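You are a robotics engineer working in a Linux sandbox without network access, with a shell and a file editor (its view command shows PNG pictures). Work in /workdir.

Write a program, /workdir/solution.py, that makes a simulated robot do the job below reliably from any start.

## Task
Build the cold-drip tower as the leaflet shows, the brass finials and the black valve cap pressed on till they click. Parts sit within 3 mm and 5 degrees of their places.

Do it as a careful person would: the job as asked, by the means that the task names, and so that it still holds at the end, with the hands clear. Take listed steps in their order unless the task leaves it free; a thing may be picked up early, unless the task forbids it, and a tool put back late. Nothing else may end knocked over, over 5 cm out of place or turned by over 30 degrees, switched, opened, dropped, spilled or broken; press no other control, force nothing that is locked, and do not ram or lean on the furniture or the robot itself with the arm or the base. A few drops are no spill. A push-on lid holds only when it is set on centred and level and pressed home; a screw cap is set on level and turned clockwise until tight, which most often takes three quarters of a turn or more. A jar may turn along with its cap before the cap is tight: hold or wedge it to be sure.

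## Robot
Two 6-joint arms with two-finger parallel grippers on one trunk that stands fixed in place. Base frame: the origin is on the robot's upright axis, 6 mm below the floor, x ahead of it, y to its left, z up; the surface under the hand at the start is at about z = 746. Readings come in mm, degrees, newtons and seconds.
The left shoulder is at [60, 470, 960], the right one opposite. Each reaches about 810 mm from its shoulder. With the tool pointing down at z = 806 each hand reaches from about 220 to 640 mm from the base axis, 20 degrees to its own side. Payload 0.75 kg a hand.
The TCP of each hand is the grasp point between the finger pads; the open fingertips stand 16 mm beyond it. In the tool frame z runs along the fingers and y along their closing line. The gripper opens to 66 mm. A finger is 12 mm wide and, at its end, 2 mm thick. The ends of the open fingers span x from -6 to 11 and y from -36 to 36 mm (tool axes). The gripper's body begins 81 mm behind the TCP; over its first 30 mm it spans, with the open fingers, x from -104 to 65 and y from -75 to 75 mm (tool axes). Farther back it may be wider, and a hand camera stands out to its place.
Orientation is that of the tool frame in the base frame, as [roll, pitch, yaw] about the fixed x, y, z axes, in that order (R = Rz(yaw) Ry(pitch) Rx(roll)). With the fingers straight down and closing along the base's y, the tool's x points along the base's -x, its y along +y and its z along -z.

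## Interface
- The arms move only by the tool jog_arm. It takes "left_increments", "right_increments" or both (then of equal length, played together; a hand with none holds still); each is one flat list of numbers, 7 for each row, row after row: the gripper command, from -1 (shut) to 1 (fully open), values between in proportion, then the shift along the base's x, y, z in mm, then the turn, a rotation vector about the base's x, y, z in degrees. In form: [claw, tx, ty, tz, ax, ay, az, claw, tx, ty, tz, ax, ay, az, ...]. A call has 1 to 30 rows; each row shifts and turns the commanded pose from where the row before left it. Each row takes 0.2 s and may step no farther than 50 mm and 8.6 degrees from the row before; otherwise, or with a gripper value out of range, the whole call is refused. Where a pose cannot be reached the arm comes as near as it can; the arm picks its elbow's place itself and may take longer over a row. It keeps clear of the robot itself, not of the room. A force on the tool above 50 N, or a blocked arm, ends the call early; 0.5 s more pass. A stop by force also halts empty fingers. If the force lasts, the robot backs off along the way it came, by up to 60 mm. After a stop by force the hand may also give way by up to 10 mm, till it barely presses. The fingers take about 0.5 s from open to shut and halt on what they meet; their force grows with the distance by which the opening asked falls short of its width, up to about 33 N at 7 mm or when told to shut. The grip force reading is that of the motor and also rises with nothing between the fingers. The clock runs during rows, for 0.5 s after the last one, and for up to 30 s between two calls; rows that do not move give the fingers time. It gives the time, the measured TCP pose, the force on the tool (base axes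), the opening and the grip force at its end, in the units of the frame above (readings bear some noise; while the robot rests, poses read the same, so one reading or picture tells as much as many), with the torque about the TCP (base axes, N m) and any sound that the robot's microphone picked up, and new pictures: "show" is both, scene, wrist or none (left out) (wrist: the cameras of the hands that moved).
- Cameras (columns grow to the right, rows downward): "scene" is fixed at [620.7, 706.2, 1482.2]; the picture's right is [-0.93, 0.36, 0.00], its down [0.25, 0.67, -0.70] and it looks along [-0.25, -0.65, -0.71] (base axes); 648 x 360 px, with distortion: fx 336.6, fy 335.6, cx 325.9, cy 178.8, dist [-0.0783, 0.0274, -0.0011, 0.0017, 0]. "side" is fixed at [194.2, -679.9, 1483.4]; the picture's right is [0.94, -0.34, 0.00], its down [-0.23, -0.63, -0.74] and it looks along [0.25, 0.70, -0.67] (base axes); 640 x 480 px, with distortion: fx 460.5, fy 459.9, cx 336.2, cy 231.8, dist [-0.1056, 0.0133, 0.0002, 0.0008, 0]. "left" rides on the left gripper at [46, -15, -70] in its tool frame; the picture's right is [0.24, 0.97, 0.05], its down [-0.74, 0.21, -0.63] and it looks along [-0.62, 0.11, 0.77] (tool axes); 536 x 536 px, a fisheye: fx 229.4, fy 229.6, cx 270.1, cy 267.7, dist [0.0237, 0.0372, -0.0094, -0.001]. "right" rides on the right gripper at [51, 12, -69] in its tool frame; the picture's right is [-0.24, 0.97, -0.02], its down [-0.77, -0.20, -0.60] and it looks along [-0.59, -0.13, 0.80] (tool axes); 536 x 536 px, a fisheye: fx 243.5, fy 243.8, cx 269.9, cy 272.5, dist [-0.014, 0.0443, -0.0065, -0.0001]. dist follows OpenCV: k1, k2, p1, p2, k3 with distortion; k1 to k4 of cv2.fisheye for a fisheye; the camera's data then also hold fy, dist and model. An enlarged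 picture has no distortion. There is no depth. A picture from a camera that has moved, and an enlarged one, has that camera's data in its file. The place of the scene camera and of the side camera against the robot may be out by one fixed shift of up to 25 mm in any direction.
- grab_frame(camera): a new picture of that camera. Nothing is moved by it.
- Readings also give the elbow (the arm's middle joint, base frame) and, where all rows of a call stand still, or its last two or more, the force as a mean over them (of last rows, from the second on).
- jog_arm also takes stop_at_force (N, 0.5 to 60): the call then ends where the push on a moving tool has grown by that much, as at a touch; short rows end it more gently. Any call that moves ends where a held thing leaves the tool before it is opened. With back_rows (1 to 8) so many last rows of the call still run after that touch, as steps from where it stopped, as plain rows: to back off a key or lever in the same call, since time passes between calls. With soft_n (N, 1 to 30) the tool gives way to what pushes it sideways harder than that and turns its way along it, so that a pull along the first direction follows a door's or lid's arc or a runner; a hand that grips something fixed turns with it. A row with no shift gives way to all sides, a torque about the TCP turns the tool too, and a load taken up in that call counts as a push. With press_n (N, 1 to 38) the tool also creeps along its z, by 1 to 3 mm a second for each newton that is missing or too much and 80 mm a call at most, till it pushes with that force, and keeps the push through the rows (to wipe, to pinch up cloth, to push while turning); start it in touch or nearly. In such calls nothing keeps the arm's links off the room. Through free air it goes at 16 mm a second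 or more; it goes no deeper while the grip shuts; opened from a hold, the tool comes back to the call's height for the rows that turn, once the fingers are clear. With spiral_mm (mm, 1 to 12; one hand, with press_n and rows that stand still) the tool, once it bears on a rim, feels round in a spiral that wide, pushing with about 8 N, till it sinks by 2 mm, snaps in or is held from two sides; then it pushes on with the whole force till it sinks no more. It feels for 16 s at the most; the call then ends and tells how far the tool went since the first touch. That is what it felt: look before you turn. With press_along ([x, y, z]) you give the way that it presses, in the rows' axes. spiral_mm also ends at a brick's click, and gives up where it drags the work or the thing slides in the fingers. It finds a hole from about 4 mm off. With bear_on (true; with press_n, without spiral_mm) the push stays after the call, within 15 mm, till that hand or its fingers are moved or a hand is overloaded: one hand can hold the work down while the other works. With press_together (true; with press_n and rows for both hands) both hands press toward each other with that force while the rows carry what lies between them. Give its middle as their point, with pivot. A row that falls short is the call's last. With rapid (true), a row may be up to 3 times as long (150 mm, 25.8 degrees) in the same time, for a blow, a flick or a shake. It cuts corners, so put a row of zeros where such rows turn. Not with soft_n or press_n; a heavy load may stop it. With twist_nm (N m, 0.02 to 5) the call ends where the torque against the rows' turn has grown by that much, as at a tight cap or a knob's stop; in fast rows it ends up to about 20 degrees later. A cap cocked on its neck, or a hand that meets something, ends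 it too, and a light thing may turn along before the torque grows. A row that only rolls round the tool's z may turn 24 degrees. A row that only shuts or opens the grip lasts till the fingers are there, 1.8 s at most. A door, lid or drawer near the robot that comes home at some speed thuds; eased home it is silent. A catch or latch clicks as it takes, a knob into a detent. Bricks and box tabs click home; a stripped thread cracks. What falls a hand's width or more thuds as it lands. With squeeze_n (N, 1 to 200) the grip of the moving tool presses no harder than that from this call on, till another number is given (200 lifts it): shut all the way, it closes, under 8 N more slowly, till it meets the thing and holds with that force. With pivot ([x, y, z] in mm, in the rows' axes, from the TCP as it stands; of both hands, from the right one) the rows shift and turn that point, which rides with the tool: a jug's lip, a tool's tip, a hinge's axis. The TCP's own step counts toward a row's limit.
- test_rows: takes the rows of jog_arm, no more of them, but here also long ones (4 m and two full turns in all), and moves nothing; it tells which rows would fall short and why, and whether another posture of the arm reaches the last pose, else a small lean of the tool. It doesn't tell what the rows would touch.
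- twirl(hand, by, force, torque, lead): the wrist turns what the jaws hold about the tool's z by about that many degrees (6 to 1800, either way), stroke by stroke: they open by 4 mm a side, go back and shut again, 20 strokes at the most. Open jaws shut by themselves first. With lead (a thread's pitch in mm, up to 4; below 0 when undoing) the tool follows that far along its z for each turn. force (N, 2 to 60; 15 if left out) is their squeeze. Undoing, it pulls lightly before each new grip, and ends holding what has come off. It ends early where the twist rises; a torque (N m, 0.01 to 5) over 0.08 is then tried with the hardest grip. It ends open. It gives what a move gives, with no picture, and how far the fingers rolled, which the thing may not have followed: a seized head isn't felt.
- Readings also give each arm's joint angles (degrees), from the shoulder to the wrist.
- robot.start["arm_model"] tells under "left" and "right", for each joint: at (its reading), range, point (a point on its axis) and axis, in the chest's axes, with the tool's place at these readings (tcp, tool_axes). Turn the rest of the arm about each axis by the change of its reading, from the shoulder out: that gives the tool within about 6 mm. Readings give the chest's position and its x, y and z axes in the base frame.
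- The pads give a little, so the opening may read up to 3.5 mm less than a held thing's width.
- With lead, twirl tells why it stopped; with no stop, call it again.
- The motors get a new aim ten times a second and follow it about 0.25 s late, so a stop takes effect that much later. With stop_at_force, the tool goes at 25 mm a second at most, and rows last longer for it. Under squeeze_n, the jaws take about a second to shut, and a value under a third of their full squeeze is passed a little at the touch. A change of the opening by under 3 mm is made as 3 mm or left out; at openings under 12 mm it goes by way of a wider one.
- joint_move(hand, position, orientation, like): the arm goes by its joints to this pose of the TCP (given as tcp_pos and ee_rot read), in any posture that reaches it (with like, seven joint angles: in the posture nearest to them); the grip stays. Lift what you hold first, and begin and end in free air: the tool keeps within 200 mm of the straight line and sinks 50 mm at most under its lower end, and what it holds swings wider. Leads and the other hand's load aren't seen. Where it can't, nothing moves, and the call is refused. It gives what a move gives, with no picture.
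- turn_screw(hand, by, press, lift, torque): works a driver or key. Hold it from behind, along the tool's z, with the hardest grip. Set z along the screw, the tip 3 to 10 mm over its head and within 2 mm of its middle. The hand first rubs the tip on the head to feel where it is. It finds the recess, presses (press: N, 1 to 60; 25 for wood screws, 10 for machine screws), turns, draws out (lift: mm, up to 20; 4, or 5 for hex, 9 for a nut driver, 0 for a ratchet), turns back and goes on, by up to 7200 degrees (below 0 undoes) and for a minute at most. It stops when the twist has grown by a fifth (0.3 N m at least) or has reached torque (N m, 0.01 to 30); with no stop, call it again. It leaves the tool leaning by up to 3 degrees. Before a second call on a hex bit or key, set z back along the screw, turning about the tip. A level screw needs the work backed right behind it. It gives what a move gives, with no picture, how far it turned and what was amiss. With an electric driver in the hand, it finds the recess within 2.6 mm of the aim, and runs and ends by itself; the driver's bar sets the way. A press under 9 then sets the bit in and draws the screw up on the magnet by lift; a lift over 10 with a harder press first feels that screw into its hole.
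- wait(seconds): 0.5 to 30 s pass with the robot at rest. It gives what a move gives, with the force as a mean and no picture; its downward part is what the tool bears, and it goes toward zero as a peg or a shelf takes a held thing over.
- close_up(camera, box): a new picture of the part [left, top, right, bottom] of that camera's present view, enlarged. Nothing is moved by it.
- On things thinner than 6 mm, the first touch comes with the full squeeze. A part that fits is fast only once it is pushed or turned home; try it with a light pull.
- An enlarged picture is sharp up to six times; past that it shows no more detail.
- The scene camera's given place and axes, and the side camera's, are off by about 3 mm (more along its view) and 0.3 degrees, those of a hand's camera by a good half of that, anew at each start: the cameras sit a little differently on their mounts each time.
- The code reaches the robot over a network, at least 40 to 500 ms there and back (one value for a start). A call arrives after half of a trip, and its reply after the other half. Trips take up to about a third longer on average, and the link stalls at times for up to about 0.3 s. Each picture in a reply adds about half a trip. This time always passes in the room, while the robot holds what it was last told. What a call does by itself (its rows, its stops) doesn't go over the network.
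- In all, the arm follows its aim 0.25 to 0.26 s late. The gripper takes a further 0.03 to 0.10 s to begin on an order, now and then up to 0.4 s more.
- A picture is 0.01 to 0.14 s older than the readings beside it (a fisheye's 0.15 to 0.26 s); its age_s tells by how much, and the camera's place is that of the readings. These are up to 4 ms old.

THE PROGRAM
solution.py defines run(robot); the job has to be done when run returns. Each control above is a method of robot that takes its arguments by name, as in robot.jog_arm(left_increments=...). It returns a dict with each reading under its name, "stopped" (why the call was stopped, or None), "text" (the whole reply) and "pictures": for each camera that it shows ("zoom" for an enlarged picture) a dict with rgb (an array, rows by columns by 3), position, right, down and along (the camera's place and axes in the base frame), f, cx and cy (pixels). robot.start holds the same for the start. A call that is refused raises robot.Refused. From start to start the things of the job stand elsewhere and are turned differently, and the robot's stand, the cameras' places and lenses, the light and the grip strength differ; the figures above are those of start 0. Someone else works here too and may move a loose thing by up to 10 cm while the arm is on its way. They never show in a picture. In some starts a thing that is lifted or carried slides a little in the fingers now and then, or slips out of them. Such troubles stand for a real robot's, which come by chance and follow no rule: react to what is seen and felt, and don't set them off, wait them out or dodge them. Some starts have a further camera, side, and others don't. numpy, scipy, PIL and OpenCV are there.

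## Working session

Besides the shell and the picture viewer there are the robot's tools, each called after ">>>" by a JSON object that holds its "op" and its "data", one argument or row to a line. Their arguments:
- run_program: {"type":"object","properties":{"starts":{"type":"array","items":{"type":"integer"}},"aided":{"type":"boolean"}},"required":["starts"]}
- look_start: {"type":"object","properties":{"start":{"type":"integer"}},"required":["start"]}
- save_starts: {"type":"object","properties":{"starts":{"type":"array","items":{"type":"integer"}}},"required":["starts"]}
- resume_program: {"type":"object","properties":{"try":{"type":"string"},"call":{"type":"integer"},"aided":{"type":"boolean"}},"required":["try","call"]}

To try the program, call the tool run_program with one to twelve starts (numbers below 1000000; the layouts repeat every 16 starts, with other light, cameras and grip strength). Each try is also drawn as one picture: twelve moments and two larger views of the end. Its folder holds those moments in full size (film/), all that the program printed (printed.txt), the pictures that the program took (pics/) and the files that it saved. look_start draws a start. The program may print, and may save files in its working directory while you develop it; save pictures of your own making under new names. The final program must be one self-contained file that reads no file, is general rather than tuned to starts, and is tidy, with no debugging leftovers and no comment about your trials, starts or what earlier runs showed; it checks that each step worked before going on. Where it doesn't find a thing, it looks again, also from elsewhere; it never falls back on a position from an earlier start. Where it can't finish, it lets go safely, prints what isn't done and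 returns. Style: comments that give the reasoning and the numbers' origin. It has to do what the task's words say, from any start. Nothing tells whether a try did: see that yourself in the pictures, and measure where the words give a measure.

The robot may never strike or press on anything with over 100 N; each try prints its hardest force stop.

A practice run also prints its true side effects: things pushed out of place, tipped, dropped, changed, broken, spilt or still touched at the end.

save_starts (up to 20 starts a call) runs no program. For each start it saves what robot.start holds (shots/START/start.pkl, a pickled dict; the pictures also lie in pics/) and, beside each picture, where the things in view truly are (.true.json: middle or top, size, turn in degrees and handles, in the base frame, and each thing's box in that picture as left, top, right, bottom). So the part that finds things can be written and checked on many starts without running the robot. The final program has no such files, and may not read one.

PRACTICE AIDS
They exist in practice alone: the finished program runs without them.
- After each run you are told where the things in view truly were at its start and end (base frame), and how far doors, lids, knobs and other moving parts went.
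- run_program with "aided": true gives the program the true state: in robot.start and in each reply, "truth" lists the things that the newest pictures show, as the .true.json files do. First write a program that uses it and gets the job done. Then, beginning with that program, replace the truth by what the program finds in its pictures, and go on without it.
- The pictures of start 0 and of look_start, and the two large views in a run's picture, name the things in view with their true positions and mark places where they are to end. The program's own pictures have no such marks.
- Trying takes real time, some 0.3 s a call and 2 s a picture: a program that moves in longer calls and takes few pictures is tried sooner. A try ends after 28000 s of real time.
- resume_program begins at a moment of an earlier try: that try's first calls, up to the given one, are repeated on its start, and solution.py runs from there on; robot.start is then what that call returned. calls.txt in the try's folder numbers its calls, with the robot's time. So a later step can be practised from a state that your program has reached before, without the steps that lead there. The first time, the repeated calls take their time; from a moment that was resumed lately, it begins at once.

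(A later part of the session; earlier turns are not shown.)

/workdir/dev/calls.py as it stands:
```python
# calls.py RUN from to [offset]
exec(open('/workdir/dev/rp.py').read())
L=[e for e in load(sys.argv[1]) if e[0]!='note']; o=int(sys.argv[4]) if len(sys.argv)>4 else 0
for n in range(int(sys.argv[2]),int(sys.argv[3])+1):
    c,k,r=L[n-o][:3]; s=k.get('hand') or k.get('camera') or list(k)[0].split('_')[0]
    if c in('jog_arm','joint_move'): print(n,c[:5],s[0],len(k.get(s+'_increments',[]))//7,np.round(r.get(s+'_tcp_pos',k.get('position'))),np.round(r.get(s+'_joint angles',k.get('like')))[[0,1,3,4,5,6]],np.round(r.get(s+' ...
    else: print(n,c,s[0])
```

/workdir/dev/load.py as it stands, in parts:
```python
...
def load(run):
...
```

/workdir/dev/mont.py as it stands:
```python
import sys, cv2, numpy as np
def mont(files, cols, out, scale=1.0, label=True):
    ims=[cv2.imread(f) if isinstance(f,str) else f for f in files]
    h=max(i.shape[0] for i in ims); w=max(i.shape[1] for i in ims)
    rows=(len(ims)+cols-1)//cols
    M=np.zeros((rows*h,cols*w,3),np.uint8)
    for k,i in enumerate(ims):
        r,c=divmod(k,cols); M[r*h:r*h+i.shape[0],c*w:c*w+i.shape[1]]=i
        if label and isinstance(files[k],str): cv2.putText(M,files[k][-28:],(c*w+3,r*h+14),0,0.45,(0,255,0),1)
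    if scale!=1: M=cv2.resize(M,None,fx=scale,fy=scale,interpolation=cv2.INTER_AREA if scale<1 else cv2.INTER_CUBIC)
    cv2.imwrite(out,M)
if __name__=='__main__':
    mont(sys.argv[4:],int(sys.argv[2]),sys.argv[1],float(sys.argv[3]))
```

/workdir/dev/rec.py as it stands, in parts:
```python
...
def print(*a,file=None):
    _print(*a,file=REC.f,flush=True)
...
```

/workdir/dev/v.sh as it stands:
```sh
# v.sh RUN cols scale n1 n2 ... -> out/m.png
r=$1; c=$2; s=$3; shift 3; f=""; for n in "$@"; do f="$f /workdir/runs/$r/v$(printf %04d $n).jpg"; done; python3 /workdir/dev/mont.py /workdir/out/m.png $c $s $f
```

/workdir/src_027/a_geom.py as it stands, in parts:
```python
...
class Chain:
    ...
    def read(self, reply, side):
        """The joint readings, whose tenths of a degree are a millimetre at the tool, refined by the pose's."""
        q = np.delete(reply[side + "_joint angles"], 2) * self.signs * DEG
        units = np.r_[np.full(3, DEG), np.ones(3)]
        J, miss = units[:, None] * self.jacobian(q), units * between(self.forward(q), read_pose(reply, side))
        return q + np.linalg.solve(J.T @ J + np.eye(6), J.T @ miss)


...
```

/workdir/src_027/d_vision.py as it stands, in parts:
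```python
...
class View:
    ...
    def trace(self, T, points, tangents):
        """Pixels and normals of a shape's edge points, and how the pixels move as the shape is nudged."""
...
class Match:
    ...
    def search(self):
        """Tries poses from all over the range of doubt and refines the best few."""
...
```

View /workdir/runs/027_start42/film.png

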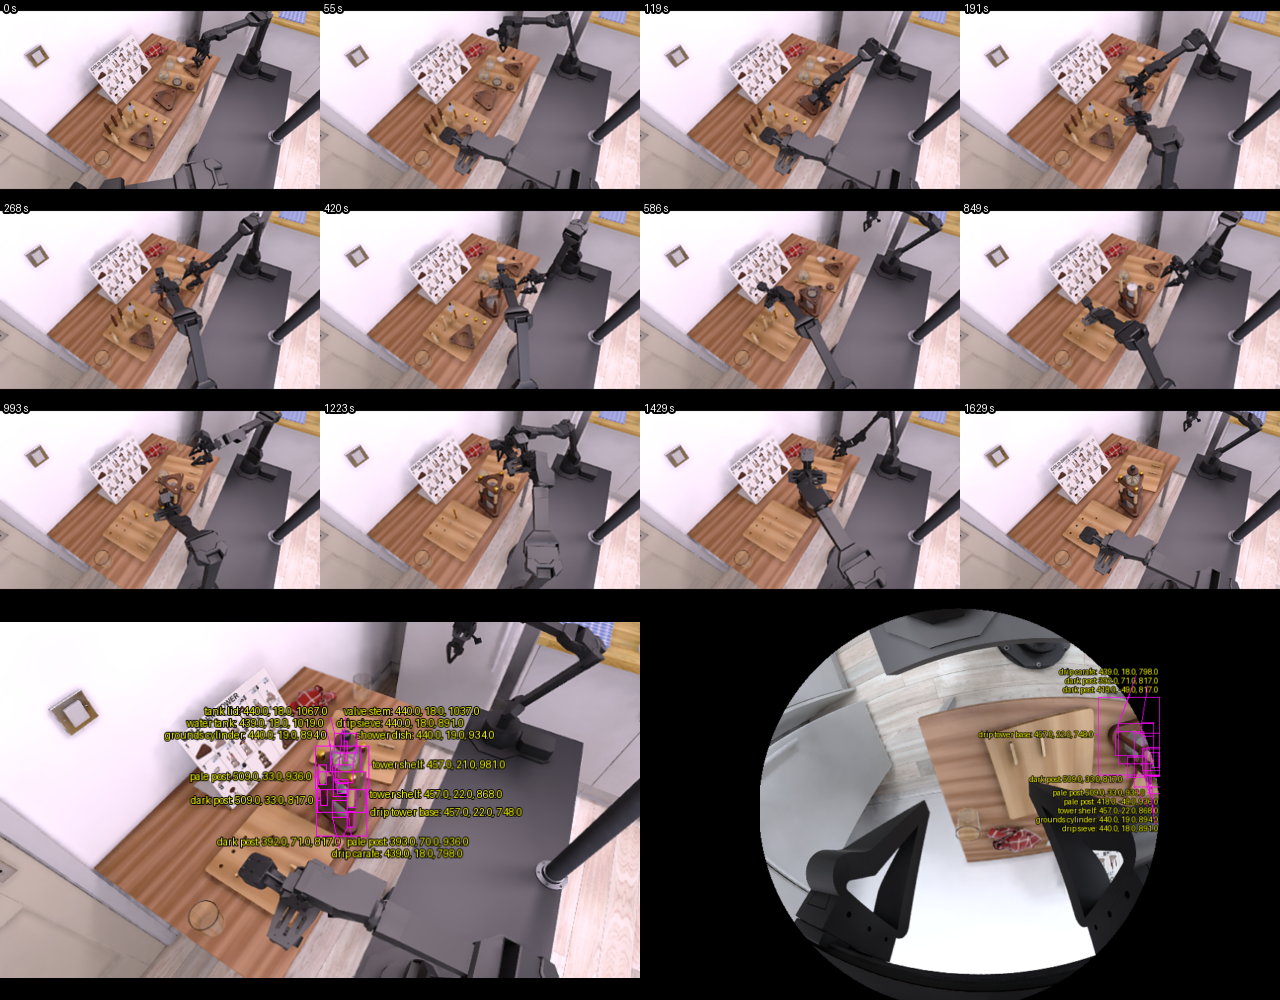

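```bash
cd /workdir && grep -B9 -A8 "tower does not" runs/027_start36/trace.txt | tr -s ' ' | cut -c1-170; echo; grep -B7 -A6 "tower does not" runs/027_start57/trace.txt | tr -s ' ' | cut -c1-170; sh dev/v.sh 027_start36 4 0.6 533 534; cp out/m.png out/m1.png; sh dev/v.sh 027_start57 4 0.6 450 451; python3 -c "
import cv2,numpy as np
a,b=cv2.imread('out/m1.png'),cv2.imread('out/m.png'); print(a.shape,b.shape); w=a.shape[1]//2; cv2.imwrite('out/m.png',np.hstack([a[:,:w],b[:,:w]]))"
```

```text
== step 13 call 514
finial left lean 45 cost 2.8 inf
 #519 l fini q87 s100 u1 d2.6
 #521 l fini q83 s100 u7 d1.1
 at grasp [ 2.2 -0.1 0.8]
 opening 20.7 of 21.7
 #527 l fini q87 s65 u0 d1.2
 #533 l shel q27 s16 u2 d3.2!, pale q26 s13 u7 d16.8!, fini q73 s66 u1 d0.6
 #534 r shel q24 s19 u5 d3.2!, pale q30 s18 u8 d12.9!, fini q86 s65 u5 d0.6
TROUBLE finial the tower does not show 534
 #535 l fini q71 s68 u0 d1.0
 route shortfall 0.15 [22. 22.]
 offer [461. 9. 740.3] [ 0. -0. 1.] 21 10 40 37
 route shortfall 0.18 [20. 38.]
 refused 553 it found no way there; nothing moved
 refused 557 it found no way there; nothing moved
 barred
 refused 560 it found no way there; nothing moved

 at grasp [0.9 0.8 0.7]
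 opening 17.5 of 18.6
 #436 l pale q60 s57 u1 d1.3
 refused 442 it found no way there; nothing moved
 barred
 #450 l shel q38 s3 u8 d4.6!, dark q0 s0 u0 d0.0!, pale q50 s56 u0 d1.4
 #451 r shel q0 s0 u0 d0.0!, dark q0 s0 u0 d0.0!, pale q0 s0 u0 d0.0!
TROUBLE pale post the tower does not show 451
 #452 l pale q53 s56 u0 d0.3
 offer [473.4 67.7 735.6] [-0. 0. 1.] 59 68 60 68
 #458 r base q68 s54 u0 d0.1
 #459 r base q68 s63 u0 d0.1
 found [475.5 66.5 735.6] [0. 0. 1.]
 #466 l shel q54 s6 u3 d2.9!, dark q0 s0 u0 d0.0!, pale q63 s56 u0 d0.8
(322, 1286, 3) (322, 1286, 3)
```

View /workdir/out/m.png

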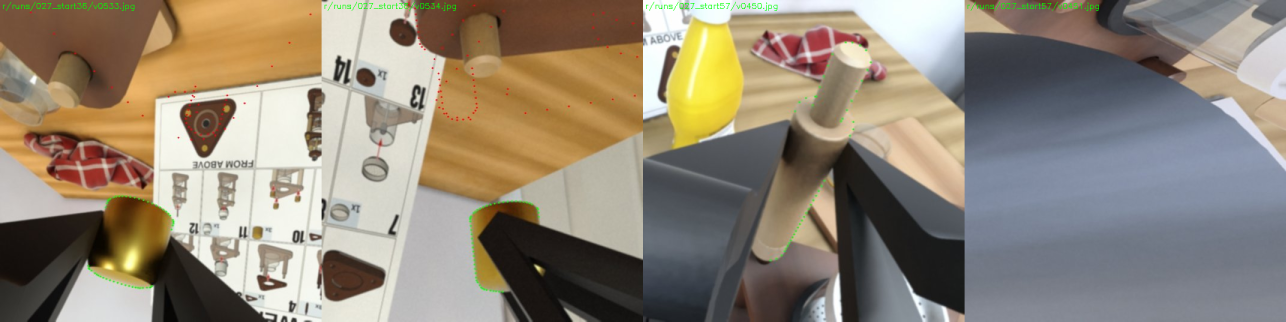

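```bash
cd /workdir && cat > dev/t67.py <<'E'
# t67.py RUN: moves of the base after step 0 (truth), with the calls between
exec(open('/workdir/dev/rp.py').read())
import glob,re
for d in sorted(glob.glob('/workdir/runs/%s_start*'%sys.argv[1])):
    try: L=[e for e in load(d.split('/')[-1]) if e[0]!='note']; n0=int(re.search(r'step 1 call (\d+)',open(d+'/trace.txt').read())[1])
    except Exception: continue
    last=None; out=[]
    for n,e in enumerate(L):
        for t in e[2].get('truth') or []:
            if t['name'].endswith('tower base'):
                v=np.r_[t['centre'][:2],t['yaw']]
                if last is not None and n>n0 and np.abs(v-last[1]).max()>2.5: out.append('%d-%d %s'%(last[0],n,(v-last[1]).astype(int)))
                last=n,v
    print(d[-2:],*out)
E
python3 dev/t67.py 027; python3 dev/t67.py 024; python3 dev/calls.py 027_start36 510 533 | cut -c1-120
```

```text
36
37
38
42
49
51
56
57
61
33
34
38
39
41
42
43
44
46
47
510 jog_a r 4 [403.  -2. 989.] [ 52.  31.  62.   4.  65. -13.] [-0. -0.  0.] 31.1  
511 jog_a r 13 [ 405.   -3. 1038.] [ 52.  31.  52.   4.  75. -12.] [-4. -6. -2.] 31.1  
512 jog_a r 4 [ 404.   -3. 1038.] [ 52.  31.  52.   4.  75. -12.] [ 0.  0. -1.] 66.0  
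513 close_up l
514 close_up r
515 joint r 0 [ 291. -485. 1101.] [ -2. -29. 110.  -1.  91.  -2.] [ 2. -0.  2.] 66.0  
516 jog_a l 4 [ 334.  128. 1125.] [ 51. -16. 112.   1.  27.  -4.] [ 1. -2.  1.] 38.0  
517 joint l 0 [426. 133. 854.] [  28.   28.  103.   60.   45. -110.] [-3.  1.  0.] 38.0  
518 joint l 0 [429. 118. 814.] [  30.   35.  100.   64.   42. -116.] [-3.  1.  1.] 38.0  
519 close_up l
520 jog_a l 5 [429. 119. 802.] [  30.   36.  100.   65.   42. -117.] [-2.  2.  2.] 38.0  
521 close_up l
522 jog_a l 7 [430. 119. 790.] [  30.   38.  100.   67.   41. -119.] [-2.  2.  2.] 38.0  
523 jog_a l 6 [428. 119. 780.] [  30.   40.  100.   68.   41. -121.] [-3.  2.  2.] 38.0  
524 jog_a l 7 [430. 118. 775.] [  30.   40.   99.   69.   40. -121.] [-3.  1.  3.] 38.0  
525 jog_a l 4 [430. 118. 775.] [  30.   40.   99.   69.   40. -122.] [-2.  1.  1.] 20.7  
526 jog_a l 13 [429. 118. 815.] [  30.   35.  100.   64.   42. -115.] [ 4. -1. -4.] 20.7  
527 close_up l
528 joint r 0 [ 404. -148. 1110.] [ 43.  -9. 105.   1.  30.  -2.] [-2. -2. -1.] 66.0  
529 jog_a l 7 [423. 141. 874.] [  28.   25.  103.   57.   47. -108.] [ 4. -2. -4.] 20.7  
530 jog_a l 14 [ 421.  164. 1056.] [ 25.   9.  90.  43.  68. -83.] [ 1.  0. -3.] 20.7  
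531 jog_a l 24 [ 522.  -24. 1061.] [47. 39. 42. -1. 52. -2.] [-5.  5. -2.] 20.7  
532 jog_a l 5 [ 518.  -21. 1049.] [47. 37. 48. -1. 49. -1.] [ 6. -7.  1.] 20.7  
533 close_up l
```

```bash
cd /workdir && cat > dev/t68.py <<'E'
# t68.py RUN calls...: truth of tower parts at these picture calls
exec(open('/workdir/dev/rp.py').read())
L=[e for e in load(sys.argv[1]) if e[0]!='note']
for n in map(int,sys.argv[2:]):
    print(n,*['%s%s%s'%(t['name'].split()[-2][:1]+t['name'].split()[-1][:3],np.array(t['centre']).astype(int).tolist(),'t%d'%t['tilt'] if t['tilt'] else '') for t in L[n][2].get('truth') or [] if t['name'].split()[-1] in('base','shelf','post')])
E
python3 dev/t68.py 027_start36 513 514 533 534; grep -B12 "== step 13" runs/027_start36/trace.txt | tr -s ' ' | cut -c1-190; grep -A32 "tower does not" runs/027_start36/trace.txt | tail -24 | tr -s ' ' | cut -c1-150
```

```text
513 tbas[453, -22, 755] dpos[432, 53, 821] ppos[500, -43, 936] dpos[500, -43, 821] ppos[382, -55, 936] dpos[382, -55, 821] ppos[431, 53, 936] tshe[424, -24, 870] tshe[423, -24, 979]
514 tbas[453, -22, 755] dpos[432, 53, 821] ppos[500, -43, 936] dpos[500, -43, 821] ppos[382, -55, 936] dpos[382, -55, 821] ppos[431, 53, 936] tshe[424, -24, 870] tshe[423, -24, 979]
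533 tbas[453, -22, 755] dpos[432, 53, 821] ppos[500, -43, 936] dpos[500, -43, 821] ppos[382, -55, 936] dpos[382, -55, 821] ppos[431, 53, 936] tshe[424, -24, 870] tshe[423, -24, 979]
534 tbas[453, -22, 755] dpos[432, 53, 821] ppos[500, -43, 936] dpos[500, -43, 821] ppos[382, -55, 936] dpos[382, -55, 821] ppos[431, 53, 936] tshe[424, -24, 870] tshe[423, -24, 979]
 #500 l shel q53 s17 u4 d2.2, pale q55 s38 u0 d0.3, pale q75 s83 u1 d0.3, pale q60 s82 u2 d0.7, shel q83 s79 u4 d1.0
 miss [ 0.2 1.8 28.8] tilt [ 0.3 -0.2]
 #502 r shel q47 s9 u2 d6.8!W, pale q0 s0 u0 d0.0!, pale q0 s0 u0 d0.0!, pale q85 s43 u0 d0.2, shel q76 s63 u0 d0.0
 #503 l shel q58 s18 u0 d0.3, pale q57 s20 u0 d0.2, pale q76 s82 u0 d0.1, pale q64 s80 u0 d0.1, shel q80 s78 u0 d0.1
 near [-0.7 0.1 1.4]
 down 18 [-0.7 0.1 -0.1] [5.6 5.6 0.6]
 down 9 [-0.3 -0.1 2.1] [4.7 5.6 1.1]
 down 0 [-0.9 1.5 0.2] [0.4 1. 2. ]
 in [-0.4 -0.1 -0.4] [5.3 5.8 2. ]
 #513 l shel q60 s20 u0 d0.1, pale q38 s22 u2 d0.3, pale q86 s68 u4 d0.1, pale q63 s69 u0 d0.1, shel q73 s89 u0 d0.6
 #514 r shel q53 s20 u11 d16.5W, pale q19 s13 u2 d0.5!, pale q1 s14 u0 d0.0!, pale q46 s41 u11 d18.5W, shel q8 s83 u0 d0.6!
 left at [-0.3 0.2 -0.5 -0. 0. 0.4]
== step 13 call 514
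 refused 561 it found no way there; nothing moved
 offer [438.5 -9.5 740.2] [0. 0. 1.] 65 64 69 64
 #581 r base q62 s62 u0 d0.1
 #582 r base q60 s59 u0 d0.1
 found [438.6 -7.9 740.5] [ 0. -0. 1.]
 #588 l shel q81 s61 u0 d0.6, pale q87 s29 u7 d1.0, fini q71 s67 u0 d0.5
 #589 r shel q87 s19 u1 d0.4, pale q59 s11 u11 d0.7!, fini q84 s67 u5 d0.4
 miss [ 1.4 -1.2 28.7] tilt [-0.5 -0.9]
 #591 l shel q77 s33 u1 d0.4, pale q78 s24 u2 d0.1, fini q77 s66 u1 d0.2
 #592 r shel q85 s16 u1 d0.3, pale q78 s12 u0 d1.8W, fini q87 s70 u2 d0.2
 near [ 2.3 -0.3 5.4]
 near [-1.2 -0.7 1. ]
 near [ 0.9 -0.6 2.2]
 near [0.4 0.2 2.3]
 down 7 [ 0.8 -0.2 1.3] [-0.1 -0.1 1.7]
 down 4 [-1.3 -0.3 -1.9] [-1.1 1.1 0.4]
 down 0 [-1. -0.5 1.1] [ 0.6 -0.1 0.8]
 in [0.1 0.2 0.5] [-0.5 2. 4.5]
 #611 l shel q78 s28 u1 d1.5, pale q85 s16 u3 d0.3, fini q87 s100 u1 d1.5
 #612 r shel q91 s15 u0 d0.2, pale q0 s0 u0 d0.0!, fini q77 s100 u1 d0.5
 left at [-1. 0.4 0.9 0.4 -0.1 0. ]
 #615 l fini q88 s100 u0 d0.3
 press l 0 [ 1.6 -1.2 -0.2] [ 2.1 -2.4 10.7] 1
== step 14 call 624
```

```bash
cd /workdir && grep -hE "^ +#[0-9]+ .*,.*" runs/02[47]_start*/trace.txt | grep -oE "[a-z]+ q[0-9]+ s[0-9]+ u[0-9]+ d[0-9.]+W,?" | sort -t d -k3 | awk '{d=$5; sub(/d/,"",d); sub(/W,?/,"",d); if (d+0>2.5) printf "%s | ", $0; else n++} END{print "\nsmall:",n}'; grep -cE "^ +#[0-9]+ .*,.*" runs/02[47]_start*/trace.txt | awk -F: '{s+=$2} END{print s}'; echo; echo narrow big; grep -E "^ +#[0-9]+ .*,.*" runs/02[47]_start*/trace.txt | grep -E "d([5-9]|[1-9][0-9])\.[0-9](,|$)" | sed 's/runs.//; s/.trace.txt//' | tr -s ' ' | cut -c1-150 | head -20; sed -n 125,130p src/e_kit.py; grep -n "def look" -A12 dev/rec.py | cut -c1-260
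```

```text
base q48 s55 u1 d7.2W, | base q59 s15 u1 d6.0W, | base q60 s51 u0 d2.6W, | base q73 s48 u1 d3.2W, | base q76 s14 u8 d15.9W, | base q86 s12 u17 d23.7W, | base q87 s13 u15 d21.6W, | pale q46 s41 u11 d18.5W, | pale q48 s16 u1 d6.1W, | pale q62 s73 u1 d6.5W, | pale q85 s57 u1 d6.1W, | shel q46 s30 u1 d5.5W, | shel q49 s27 u0 d2.9W, | shel q53 s20 u11 d16.5W, | shel q58 s25 u0 d3.0W, | shel q73 s93 u3 d5.6W | shel q78 s67 u1 d4.4W | shel q79 s67 u1 d4.5W | shel q79 s71 u1 d4.1W | shel q80 s70 u0 d3.5W | shel q84 s21 u1 d6.3W, | dark q64 s81 u3 d12.7W, | dark q78 s83 u7 d16.5W, | dark q79 s85 u8 d18.8W, | dark q75 s62 u4 d2.6W, | dark q79 s81 u0 d2.9W | dark q63 s57 u18 d21.6W, | dark q57 s21 u11 d23.8W, | dark q55 s24 u0 d3.0W, | dark q65 s21 u0 d3.0W, | dark q72 s66 u1 d5.0W | dark q71 s77 u1 d5.6W | dark q55 s15 u2 d8.3W, | dark q62 s87 u1 d8.7W, | 
small: 126
2238

narrow big
024_start34: #277 l shel q74 s38 u0 d0.4, cyli q69 s62 u0 d0.1, siev q78 s90 u9 d7.2
024_start47: #263 l base q52 s30 u0 d0.5, dark q56 s42 u2 d0.2, dark q0 s0 u0 d0.0!, dark q0 s0 u0 d0.0!, shel q60 s66 u40 d6.5
027_start51: #277 r shel q67 s65 u1 d0.9, cyli q63 s96 u4 d5.2
027_start57: #87 r base q66 s79 u0 d0.9, cara q42 s93 u5 d5.1
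027_start61: #264 r base q6 s54 u0 d0.3!, dark q57 s21 u11 d23.8W, dark q78 s67 u6 d14.1, dark q72 s83 u33 d3.9, shel q81 s57 u0 d0.2
027_start61: #277 r base q47 s44 u8 d0.8, dark q55 s15 u2 d8.3W, dark q65 s77 u6 d11.1, dark q64 s81 u3 d12.7W, shel q77 s76 u2 d0.4
027_start61: #288 l base q69 s18 u19 d7.3, dark q0 s5 u0 d0.0!, dark q0 s0 u0 d0.0!, dark q0 s0 u0 d0.0!, shel q82 s58 u1 d0.7
027_start61: #289 r base q10 s48 u0 d0.1!, dark q0 s1 u0 d0.0!, dark q78 s83 u7 d16.5W, dark q62 s65 u4 d5.8, shel q75 s71 u6 d1.0
            self.accept(part, match)
        return seen

    def seat_camera(self, view):
        """The open fingers in the picture tell how the camera sits on the hand."""
        frame = view.arm.calibration.mount.frame().inverse()
16:    def look(s,job,view,shown,seen):
17-        im=np.clip(view.colour[:,:,::-1],0,255).astype(np.uint8); t=[]
18-        for part,m,T0 in shown:
19-            if m.count>=12:
20-                P,_=m.edges(m.T); s.note('match',(part.kind,m.T,P,m.quality,m.share,part.holder is view.arm))
21-                for p in view.lens.project(apply(m.T,P)): cv2.circle(im,tuple((p*16).astype(int).tolist()),14,(0,255,0) if part in seen else (0,0,255),-1,cv2.LINE_AA,4)
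22-            t.append('%s q%d s%d u%d d%.1f'%(part.kind[:4],100*m.quality,100*m.share,getattr(m,'surprise',0),np.linalg.norm((m.T-m.expected)[:3,3]))+('' if part in seen else '!')+'W'*hasattr(m,'wide'))
23-        cv2.imwrite('v%04d.jpg'%s.n,im,[cv2.IMWRITE_JPEG_QUALITY,85]); print('   #%d'%s.n,view.arm.side[0],', '.join(t),file=s.f)
24-    def offer(s,T,p,m,l): s.ev=getattr(s,'ev',[])+['%d'%(100*l[0]/max(l[1],1))]
25-    def identified(s,job,part,views,T):
26-        print('   offer',T[:3,3],T[:3,2],*getattr(s,'ev',[])); s.ev=[]; n=s.n
27-        for i,v in enumerate(views):
28-            s.n=n-len(views)+1+i
```

```bash
cd /workdir && grep -E "d[1-9][0-9]\.[0-9]W" runs/02[47]_start*/trace.txt | sed 's/runs.//; s/.trace.txt//' | tr -s ' ' | cut -c1-165; grep -B5 -A22 "#264 " runs/027_start61/trace.txt | tr -s ' ' | cut -c1-165; sh dev/v.sh 027_start61 4 0.62 263 264 266 267
```

```text
024_start33: #71 r cara q56 s95 u9 d13.8W
027_start36: #514 r shel q53 s20 u11 d16.5W, pale q19 s13 u2 d0.5!, pale q1 s14 u0 d0.0!, pale q46 s41 u11 d18.5W, shel q8 s83 u0 d0.6!
027_start38: #76 r cara q41 s86 u27 d28.0W
027_start61: #260 l base q86 s12 u17 d23.7W, dark q1 s10 u0 d0.0!, dark q0 s0 u0 d0.0!, dark q0 s0 u0 d0.0!, shel q84 s65 u0 d0.3
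027_start61: #261 r base q6 s54 u0 d0.1!, dark q32 s10 u1 d0.7!, dark q63 s57 u18 d21.6W, dark q84 s77 u2 d0.6, shel q76 s54 u2 d0.3
027_start61: #263 l base q87 s13 u15 d21.6W, dark q0 s12 u0 d0.0!, dark q0 s0 u0 d0.0!, dark q0 s0 u0 d0.0!, shel q81 s65 u0 d0.1
027_start61: #264 r base q6 s54 u0 d0.3!, dark q57 s21 u11 d23.8W, dark q78 s67 u6 d14.1, dark q72 s83 u33 d3.9, shel q81 s57 u0 d0.2
027_start61: #277 r base q47 s44 u8 d0.8, dark q55 s15 u2 d8.3W, dark q65 s77 u6 d11.1, dark q64 s81 u3 d12.7W, shel q77 s76 u2 d0.4
027_start61: #289 r base q10 s48 u0 d0.1!, dark q0 s1 u0 d0.0!, dark q78 s83 u7 d16.5W, dark q62 s65 u4 d5.8, shel q75 s71 u6 d1.0
027_start61: #291 l base q76 s14 u8 d15.9W, dark q0 s14 u0 d0.0!, dark q0 s0 u0 d0.0!, dark q0 s0 u0 d0.0!, shel q84 s59 u0 d0.0
027_start61: #292 r base q7 s47 u1 d0.6!, dark q65 s21 u0 d3.0W, dark q79 s85 u8 d18.8W, dark q62 s87 u1 d8.7W, shel q76 s76 u0 d0.2
stuck shelf [ 0.7 -2.8 -0.3]
 #260 l base q86 s12 u17 d23.7W, dark q1 s10 u0 d0.0!, dark q0 s0 u0 d0.0!, dark q0 s0 u0 d0.0!, shel q84 s65 u0 d0.3
 #261 r base q6 s54 u0 d0.1!, dark q32 s10 u1 d0.7!, dark q63 s57 u18 d21.6W, dark q84 s77 u2 d0.6, shel q76 s54 u2 d0.3
 miss [-2.5 -2.3 -0.2] tilt [-0.5 -0.1]
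 #263 l base q87 s13 u15 d21.6W, dark q0 s12 u0 d0.0!, dark q0 s0 u0 d0.0!, dark q0 s0 u0 d0.0!, shel q81 s65 u0 d0.1
 #264 r base q6 s54 u0 d0.3!, dark q57 s21 u11 d23.8W, dark q78 s67 u6 d14.1, dark q72 s83 u33 d3.9, shel q81 s57 u0 d0.2
 near [0.4 0.7 2. ]
 down 18 [ 1.4 -1.5 4.7] [ 0.5 -0.5 5.2]
 down 18 [ 0.3 -0.4 2.3] [ 0.9 -1.1 5.7]
 down 9 [ 1.4 -3.5 10.6] [0.4 0.4 9.2]
 down 9 [ 1.1 -4.7 10.5] [ 0.6 -0.5 12.8]
stuck shelf [ 1.1 -4.7 -3.9]
 #273 l base q53 s20 u4 d2.6, dark q0 s0 u0 d0.0!, dark q0 s4 u0 d0.0!, dark q0 s0 u0 d0.0!, shel q78 s60 u4 d2.0
 #274 r base q50 s41 u2 d1.7, dark q71 s44 u2 d0.3, dark q73 s91 u4 d0.4, dark q60 s81 u0 d0.1, shel q79 s77 u1 d0.3
 miss [ 2.5 0.4 35.8] tilt [-3.9 3.3]
 #276 l base q71 s16 u4 d1.3, dark q0 s0 u0 d0.0!, dark q0 s0 u0 d0.0!, dark q0 s0 u0 d0.0!, shel q85 s60 u0 d0.1
 #277 r base q47 s44 u8 d0.8, dark q55 s15 u2 d8.3W, dark q65 s77 u6 d11.1, dark q64 s81 u3 d12.7W, shel q77 s76 u2 d0.4
 near [1.1 0.7 2.3]
 near [ 1. -0.9 2.4]
 near [ 0.4 -0.7 4.3]
 down 18 [ 0.3 -1.2 4.5] [ 1.6 -2. 6.2]
 down 18 [-0. -1.2 3.9] [-0.1 1.2 4.5]
stuck shelf [-0. -1.2 -1.6]
 #288 l base q69 s18 u19 d7.3, dark q0 s5 u0 d0.0!, dark q0 s0 u0 d0.0!, dark q0 s0 u0 d0.0!, shel q82 s58 u1 d0.7
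 #289 r base q10 s48 u0 d0.1!, dark q0 s1 u0 d0.0!, dark q78 s83 u7 d16.5W, dark q62 s65 u4 d5.8, shel q75 s71 u6 d1.0
 miss [ 5.1 -4.7 -1.4] tilt [-0.7 -2.1]
 #291 l base q76 s14 u8 d15.9W, dark q0 s14 u0 d0.0!, dark q0 s0 u0 d0.0!, dark q0 s0 u0 d0.0!, shel q84 s59 u0 d0.0
 #292 r base q7 s47 u1 d0.6!, dark q65 s21 u0 d3.0W, dark q79 s85 u8 d18.8W, dark q62 s87 u1 d8.7W, shel q76 s76 u0 d0.2[ WARN:0@0.015] global loadsave.cpp:275 findDecoder imread_('/workdir/runs/027_start61/v0266.jpg'): can't open/read file: check file path/integrity
[ WARN:0@0.016] global loadsave.cpp:275 findDecoder imread_('/workdir/runs/027_start61/v0267.jpg'): can't open/read file: check file path/integrity
Traceback (most recent call last):
  File "/workdir/dev/mont.py", line 13, in <module>
    mont(sys.argv[4:],int(sys.argv[2]),sys.argv[1],float(sys.argv[3]))
    ~~~~^^^^^^^^^^^^^^^^^^^^^^^^^^^^^^^^^^^^^^^^^^^^^^^^^^^^^^^^^^^^^^
  File "/workdir/dev/mont.py", line 4, in mont
    h=max(i.shape[0] for i in ims); w=max(i.shape[1] for i in ims)
  File "/workdir/dev/mont.py", line 4, in <genexpr>
    h=max(i.shape[0] for i in ims); w=max(i.shape[1] for i in ims)
          ^^^^^^^
AttributeError: 'NoneType' object has no attribute 'shape'
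```

View /workdir/out/m.png

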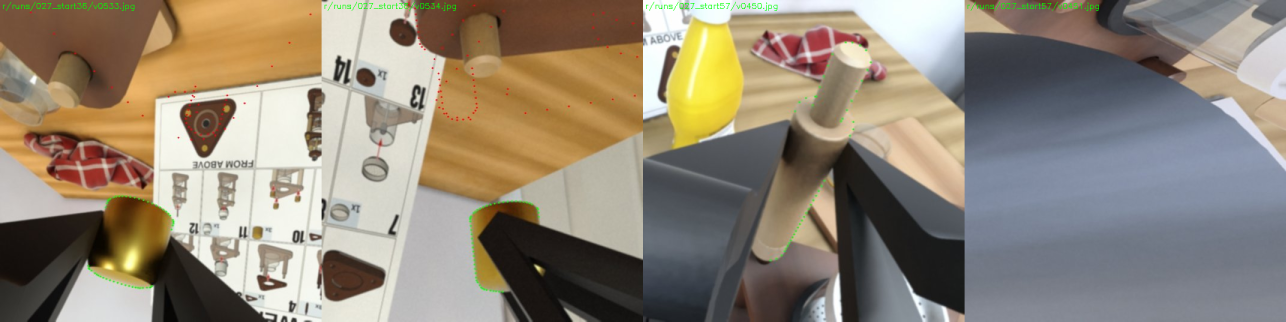

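```bash
cd /workdir && grep -n "^class Match" -A112 src/d_vision.py | cut -d- -f2- | cut -c1-170; grep -n "\.spot(\|\.match(" src/*.py | cut -c1-150
```

```text
129:class Match:
    """A shape laid on a picture's edges: its pose in the camera's axes and the kit's units.

    expected and covariance say where it may be; visible tells which points nothing hides.
    """
    FLAWS = (0.7, 0.3)      # doubt about the bleeding of light (pixels) and about a radius (mm)

    def __init__(self, view, shape, expected, covariance, visible=None):
        self.view, self.shape, self.expected, self.visible = view, shape, expected, visible or view.shows
        self.covariance = covariance + np.diag(spread(0.03, 0.03) ** 2)
        self.quality, self.count, self.T = 0.0, 0, expected
        middle = apply(expected, UP * shape.height / 2)
        self.per_mm = view.lens.f[0] / (np.linalg.norm(middle) if view.lens.model else max(middle[2], 20))
        self.fine = np.hypot(0.8, 0.2 * self.per_mm)    # pixels: the edges' blur, and the shapes' own error

    def edges(self, T, detail=14):
        eye = inv(T)[:3, 3]
        spacing = max((self.shape.radius + self.shape.height / 3) / detail, 2.5 / self.per_mm)
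        points, tangents = self.shape.edges(eye, spacing)
        own = ~self.shape.hides(points, eye, -0.4)
        keep = own & self.visible(apply(T, points))
        self.share = keep.sum() / max(own.sum(), 1)
        if 5 < keep.sum() < 20 and detail < 20:         # little of it shows, as of a post under its shelf
            return self.edges(T, 2 * detail)
        return points[keep], tangents[keep]

    def evidence(self):
        """The length of edge (in cells of 5 pixels) that the match explains, and the length that it calls for."""
        points, tangents = self.edges(self.T, 100)
        if self.count < 12 or not len(points):
            return np.zeros(2)
        pixels, normals, _ = self.view.trace(self.T, points, tangents)
        offsets, strength = self.view.nearest_edges(pixels, normals, 1.5 * self.fine)
        weights = shares(pixels, 5)
        return np.array([weights @ (strength * np.exp(-0.5 * (offsets / (1.5 * self.fine)) ** 2)), weights.sum()])

    def search(self):
        """Tries poses from all over the range of doubt and refines the best few."""
        points, tangents = self.edges(self.expected)
        self.count = len(points)
        if self.count < 12:
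            return self
        pixels, normals, J = self.view.trace(self.expected, points, tangents)
        root = np.linalg.cholesky(self.covariance)
        modes = np.linalg.svd(np.einsum("ni,nij->nj", normals, J) @ root, compute_uv=False) / np.sqrt(len(points))
        tolerance = self.fine
        while np.maximum(1, 5 * modes / tolerance).prod() > 8000:
            tolerance *= 1.2
        starts = [np.zeros(6)]
        if modes[0] > self.fine:
            count = int(3 * np.maximum(1, 5 * modes / tolerance).prod()) + 200
            draws = np.random.default_rng(0).normal(0, 1.3, (count, 6))
            twists, few = draws @ root.T, slice(None, None, len(points) // 110 + 1)
            shifts = (twists.astype(np.float32) @ J[few].reshape(-1, 6).T.astype(np.float32)).reshape(count, -1, 2)
            merit = self.view.support(shifts + pixels[few].astype(np.float32), normals[few], tolerance).mean(1)
            for _ in range(4):
                best = merit.argmax()
                starts.append(twists[best])
                apart = ((shifts[:, ::4] - shifts[best, ::4]) * normals[few][::4]).sum(2)
                merit[np.square(apart).mean(1) < (1.5 * tolerance) ** 2] = -1
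        fits = [self.refine(nudge(self.expected, twist), 1.5 * tolerance) for twist in starts]
        _, self.quality, self.T, self.information, self.pull, self.surprise = max(fits, key=lambda fit: fit[0])
        self.count = len(self.edges(self.T)[0])
        return self

    def refine(self, T, reach):
        """Gauss-Newton steps toward the nearest edges, looking less far each time.

        Light bleeds over an edge, and a polished part's rim mirrors the room. Either would pass for a change of
        distance, so both are fitted along with the pose and then left out of what the match claims to know.
        """
        points, tangents = self.edges(T)
        if len(points) < 12:
            return -1.0, 0.0, T, np.zeros((6, 6)), np.zeros(6), 0.0
        prior, flaws = np.diag(np.r_[np.zeros(6), 1 / np.square(self.FLAWS)]), np.zeros(2)
        prior[:6, :6] = np.linalg.inv(self.covariance)
        for reach in np.r_[reach, np.geomspace(reach, self.fine, 5), self.fine]:
            pixels, normals, J = self.view.trace(T, points, tangents)
            J = np.einsum("ni,nij->nj", normals, J)
            J = np.c_[J, -self.view.contrast(pixels, normals), (J[:, :2] * unit(points[:, :2])).sum(1)]
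            pixels += normals * (J[:, 6:] @ flaws)[:, None]
            offsets, strength = self.view.nearest_edges(pixels, normals, reach)
            hits = strength * np.exp(-0.5 * (offsets / reach) ** 2)
            # Neighbouring points err alike, so all together count as some 25 separate ones at most.
            weights = hits ** 2 / (0.35 * reach) ** 2 * min(1, 25 / len(points))
            information = J.T @ (J * weights[:, None]) + prior
            step = np.linalg.solve(information, J.T @ (weights * offsets) + prior @ np.r_[between(T, self.expected), -flaws])
            T, flaws = nudge(T, step[:6]), flaws + step[6:]
        self.flaws = flaws #DEV
        away, prior = between(self.expected, T), prior[:6, :6]
        information, surprise = np.linalg.inv(np.linalg.inv(information)[:6, :6]) - prior, away @ prior @ away
        return hits.mean() - 0.004 * surprise, hits.mean(), T, information, prior @ away, surprise


def find_plates(view, belief):
    """The base and the shelves in a picture, found by their three dark holes with no calibration."""
    grey = np.log(view.colour.mean(2) + 20)
    spots = cv2.GaussianBlur(cv2.morphologyEx(grey, cv2.MORPH_BLACKHAT, np.ones((11, 11))), (0, 0), 1.5)
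    xx, xy, yy = (cv2.Sobel(spots, -1, dx, 2 - dx) for dx in (2, 1, 0))
    spots = np.where(xx < 0, xx * yy - xy * xy, 0)      # high for round spots, low for lines
    rows, columns = np.nonzero(spots == cv2.dilate(spots, np.ones((7, 7))))
    order = np.argsort(-spots[rows, columns])[:400]
    rays = view.lens.rays(np.column_stack([columns, rows])[order])
    camera = view.camera().T
    eye, rays = camera[:3, 3], rays[view.shows(300 * rays)] @ camera[:3, :3].T
    rays = rays[rays[:, 2] < -0.5][:70]
    holes = rays * (belief.table + 30 - eye[2]) / rays[:, 2:]
    trios = holes[list(combinations(range(len(holes)), 3))].reshape(-1, 3, 3)
    ranks = np.array([sum(trio) for trio in combinations(range(len(holes)), 3)])
    sides = np.linalg.norm(trios - np.roll(trios, 1, 1), axis=2) / (POST_CIRCLE * np.sqrt(3))
    fair = (np.abs(np.log(sides.mean(1))) < 0.27) & (sides.max(1) < 1.2 * sides.min(1))
    found = []
    for index in np.flatnonzero(fair)[np.argsort(ranks[fair])][:30]:
src/e_kit.py:109:        match, kept = self.match(view, part), self.belief.P.copy()
src/e_kit.py:116:            wider = self.match(view, part)
src/e_kit.py:165:                    match = self.match(view, part)
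src/e_kit.py:338:                match = self.match(view, part)
src/h_job.py:88:        seen = [part for part in parts if self.kit.spot(view, part)]
src/h_job.py:131:                    match = kit.match(view, part)
src/h_job.py:237:        if not self.kit.spot(view, part):
```

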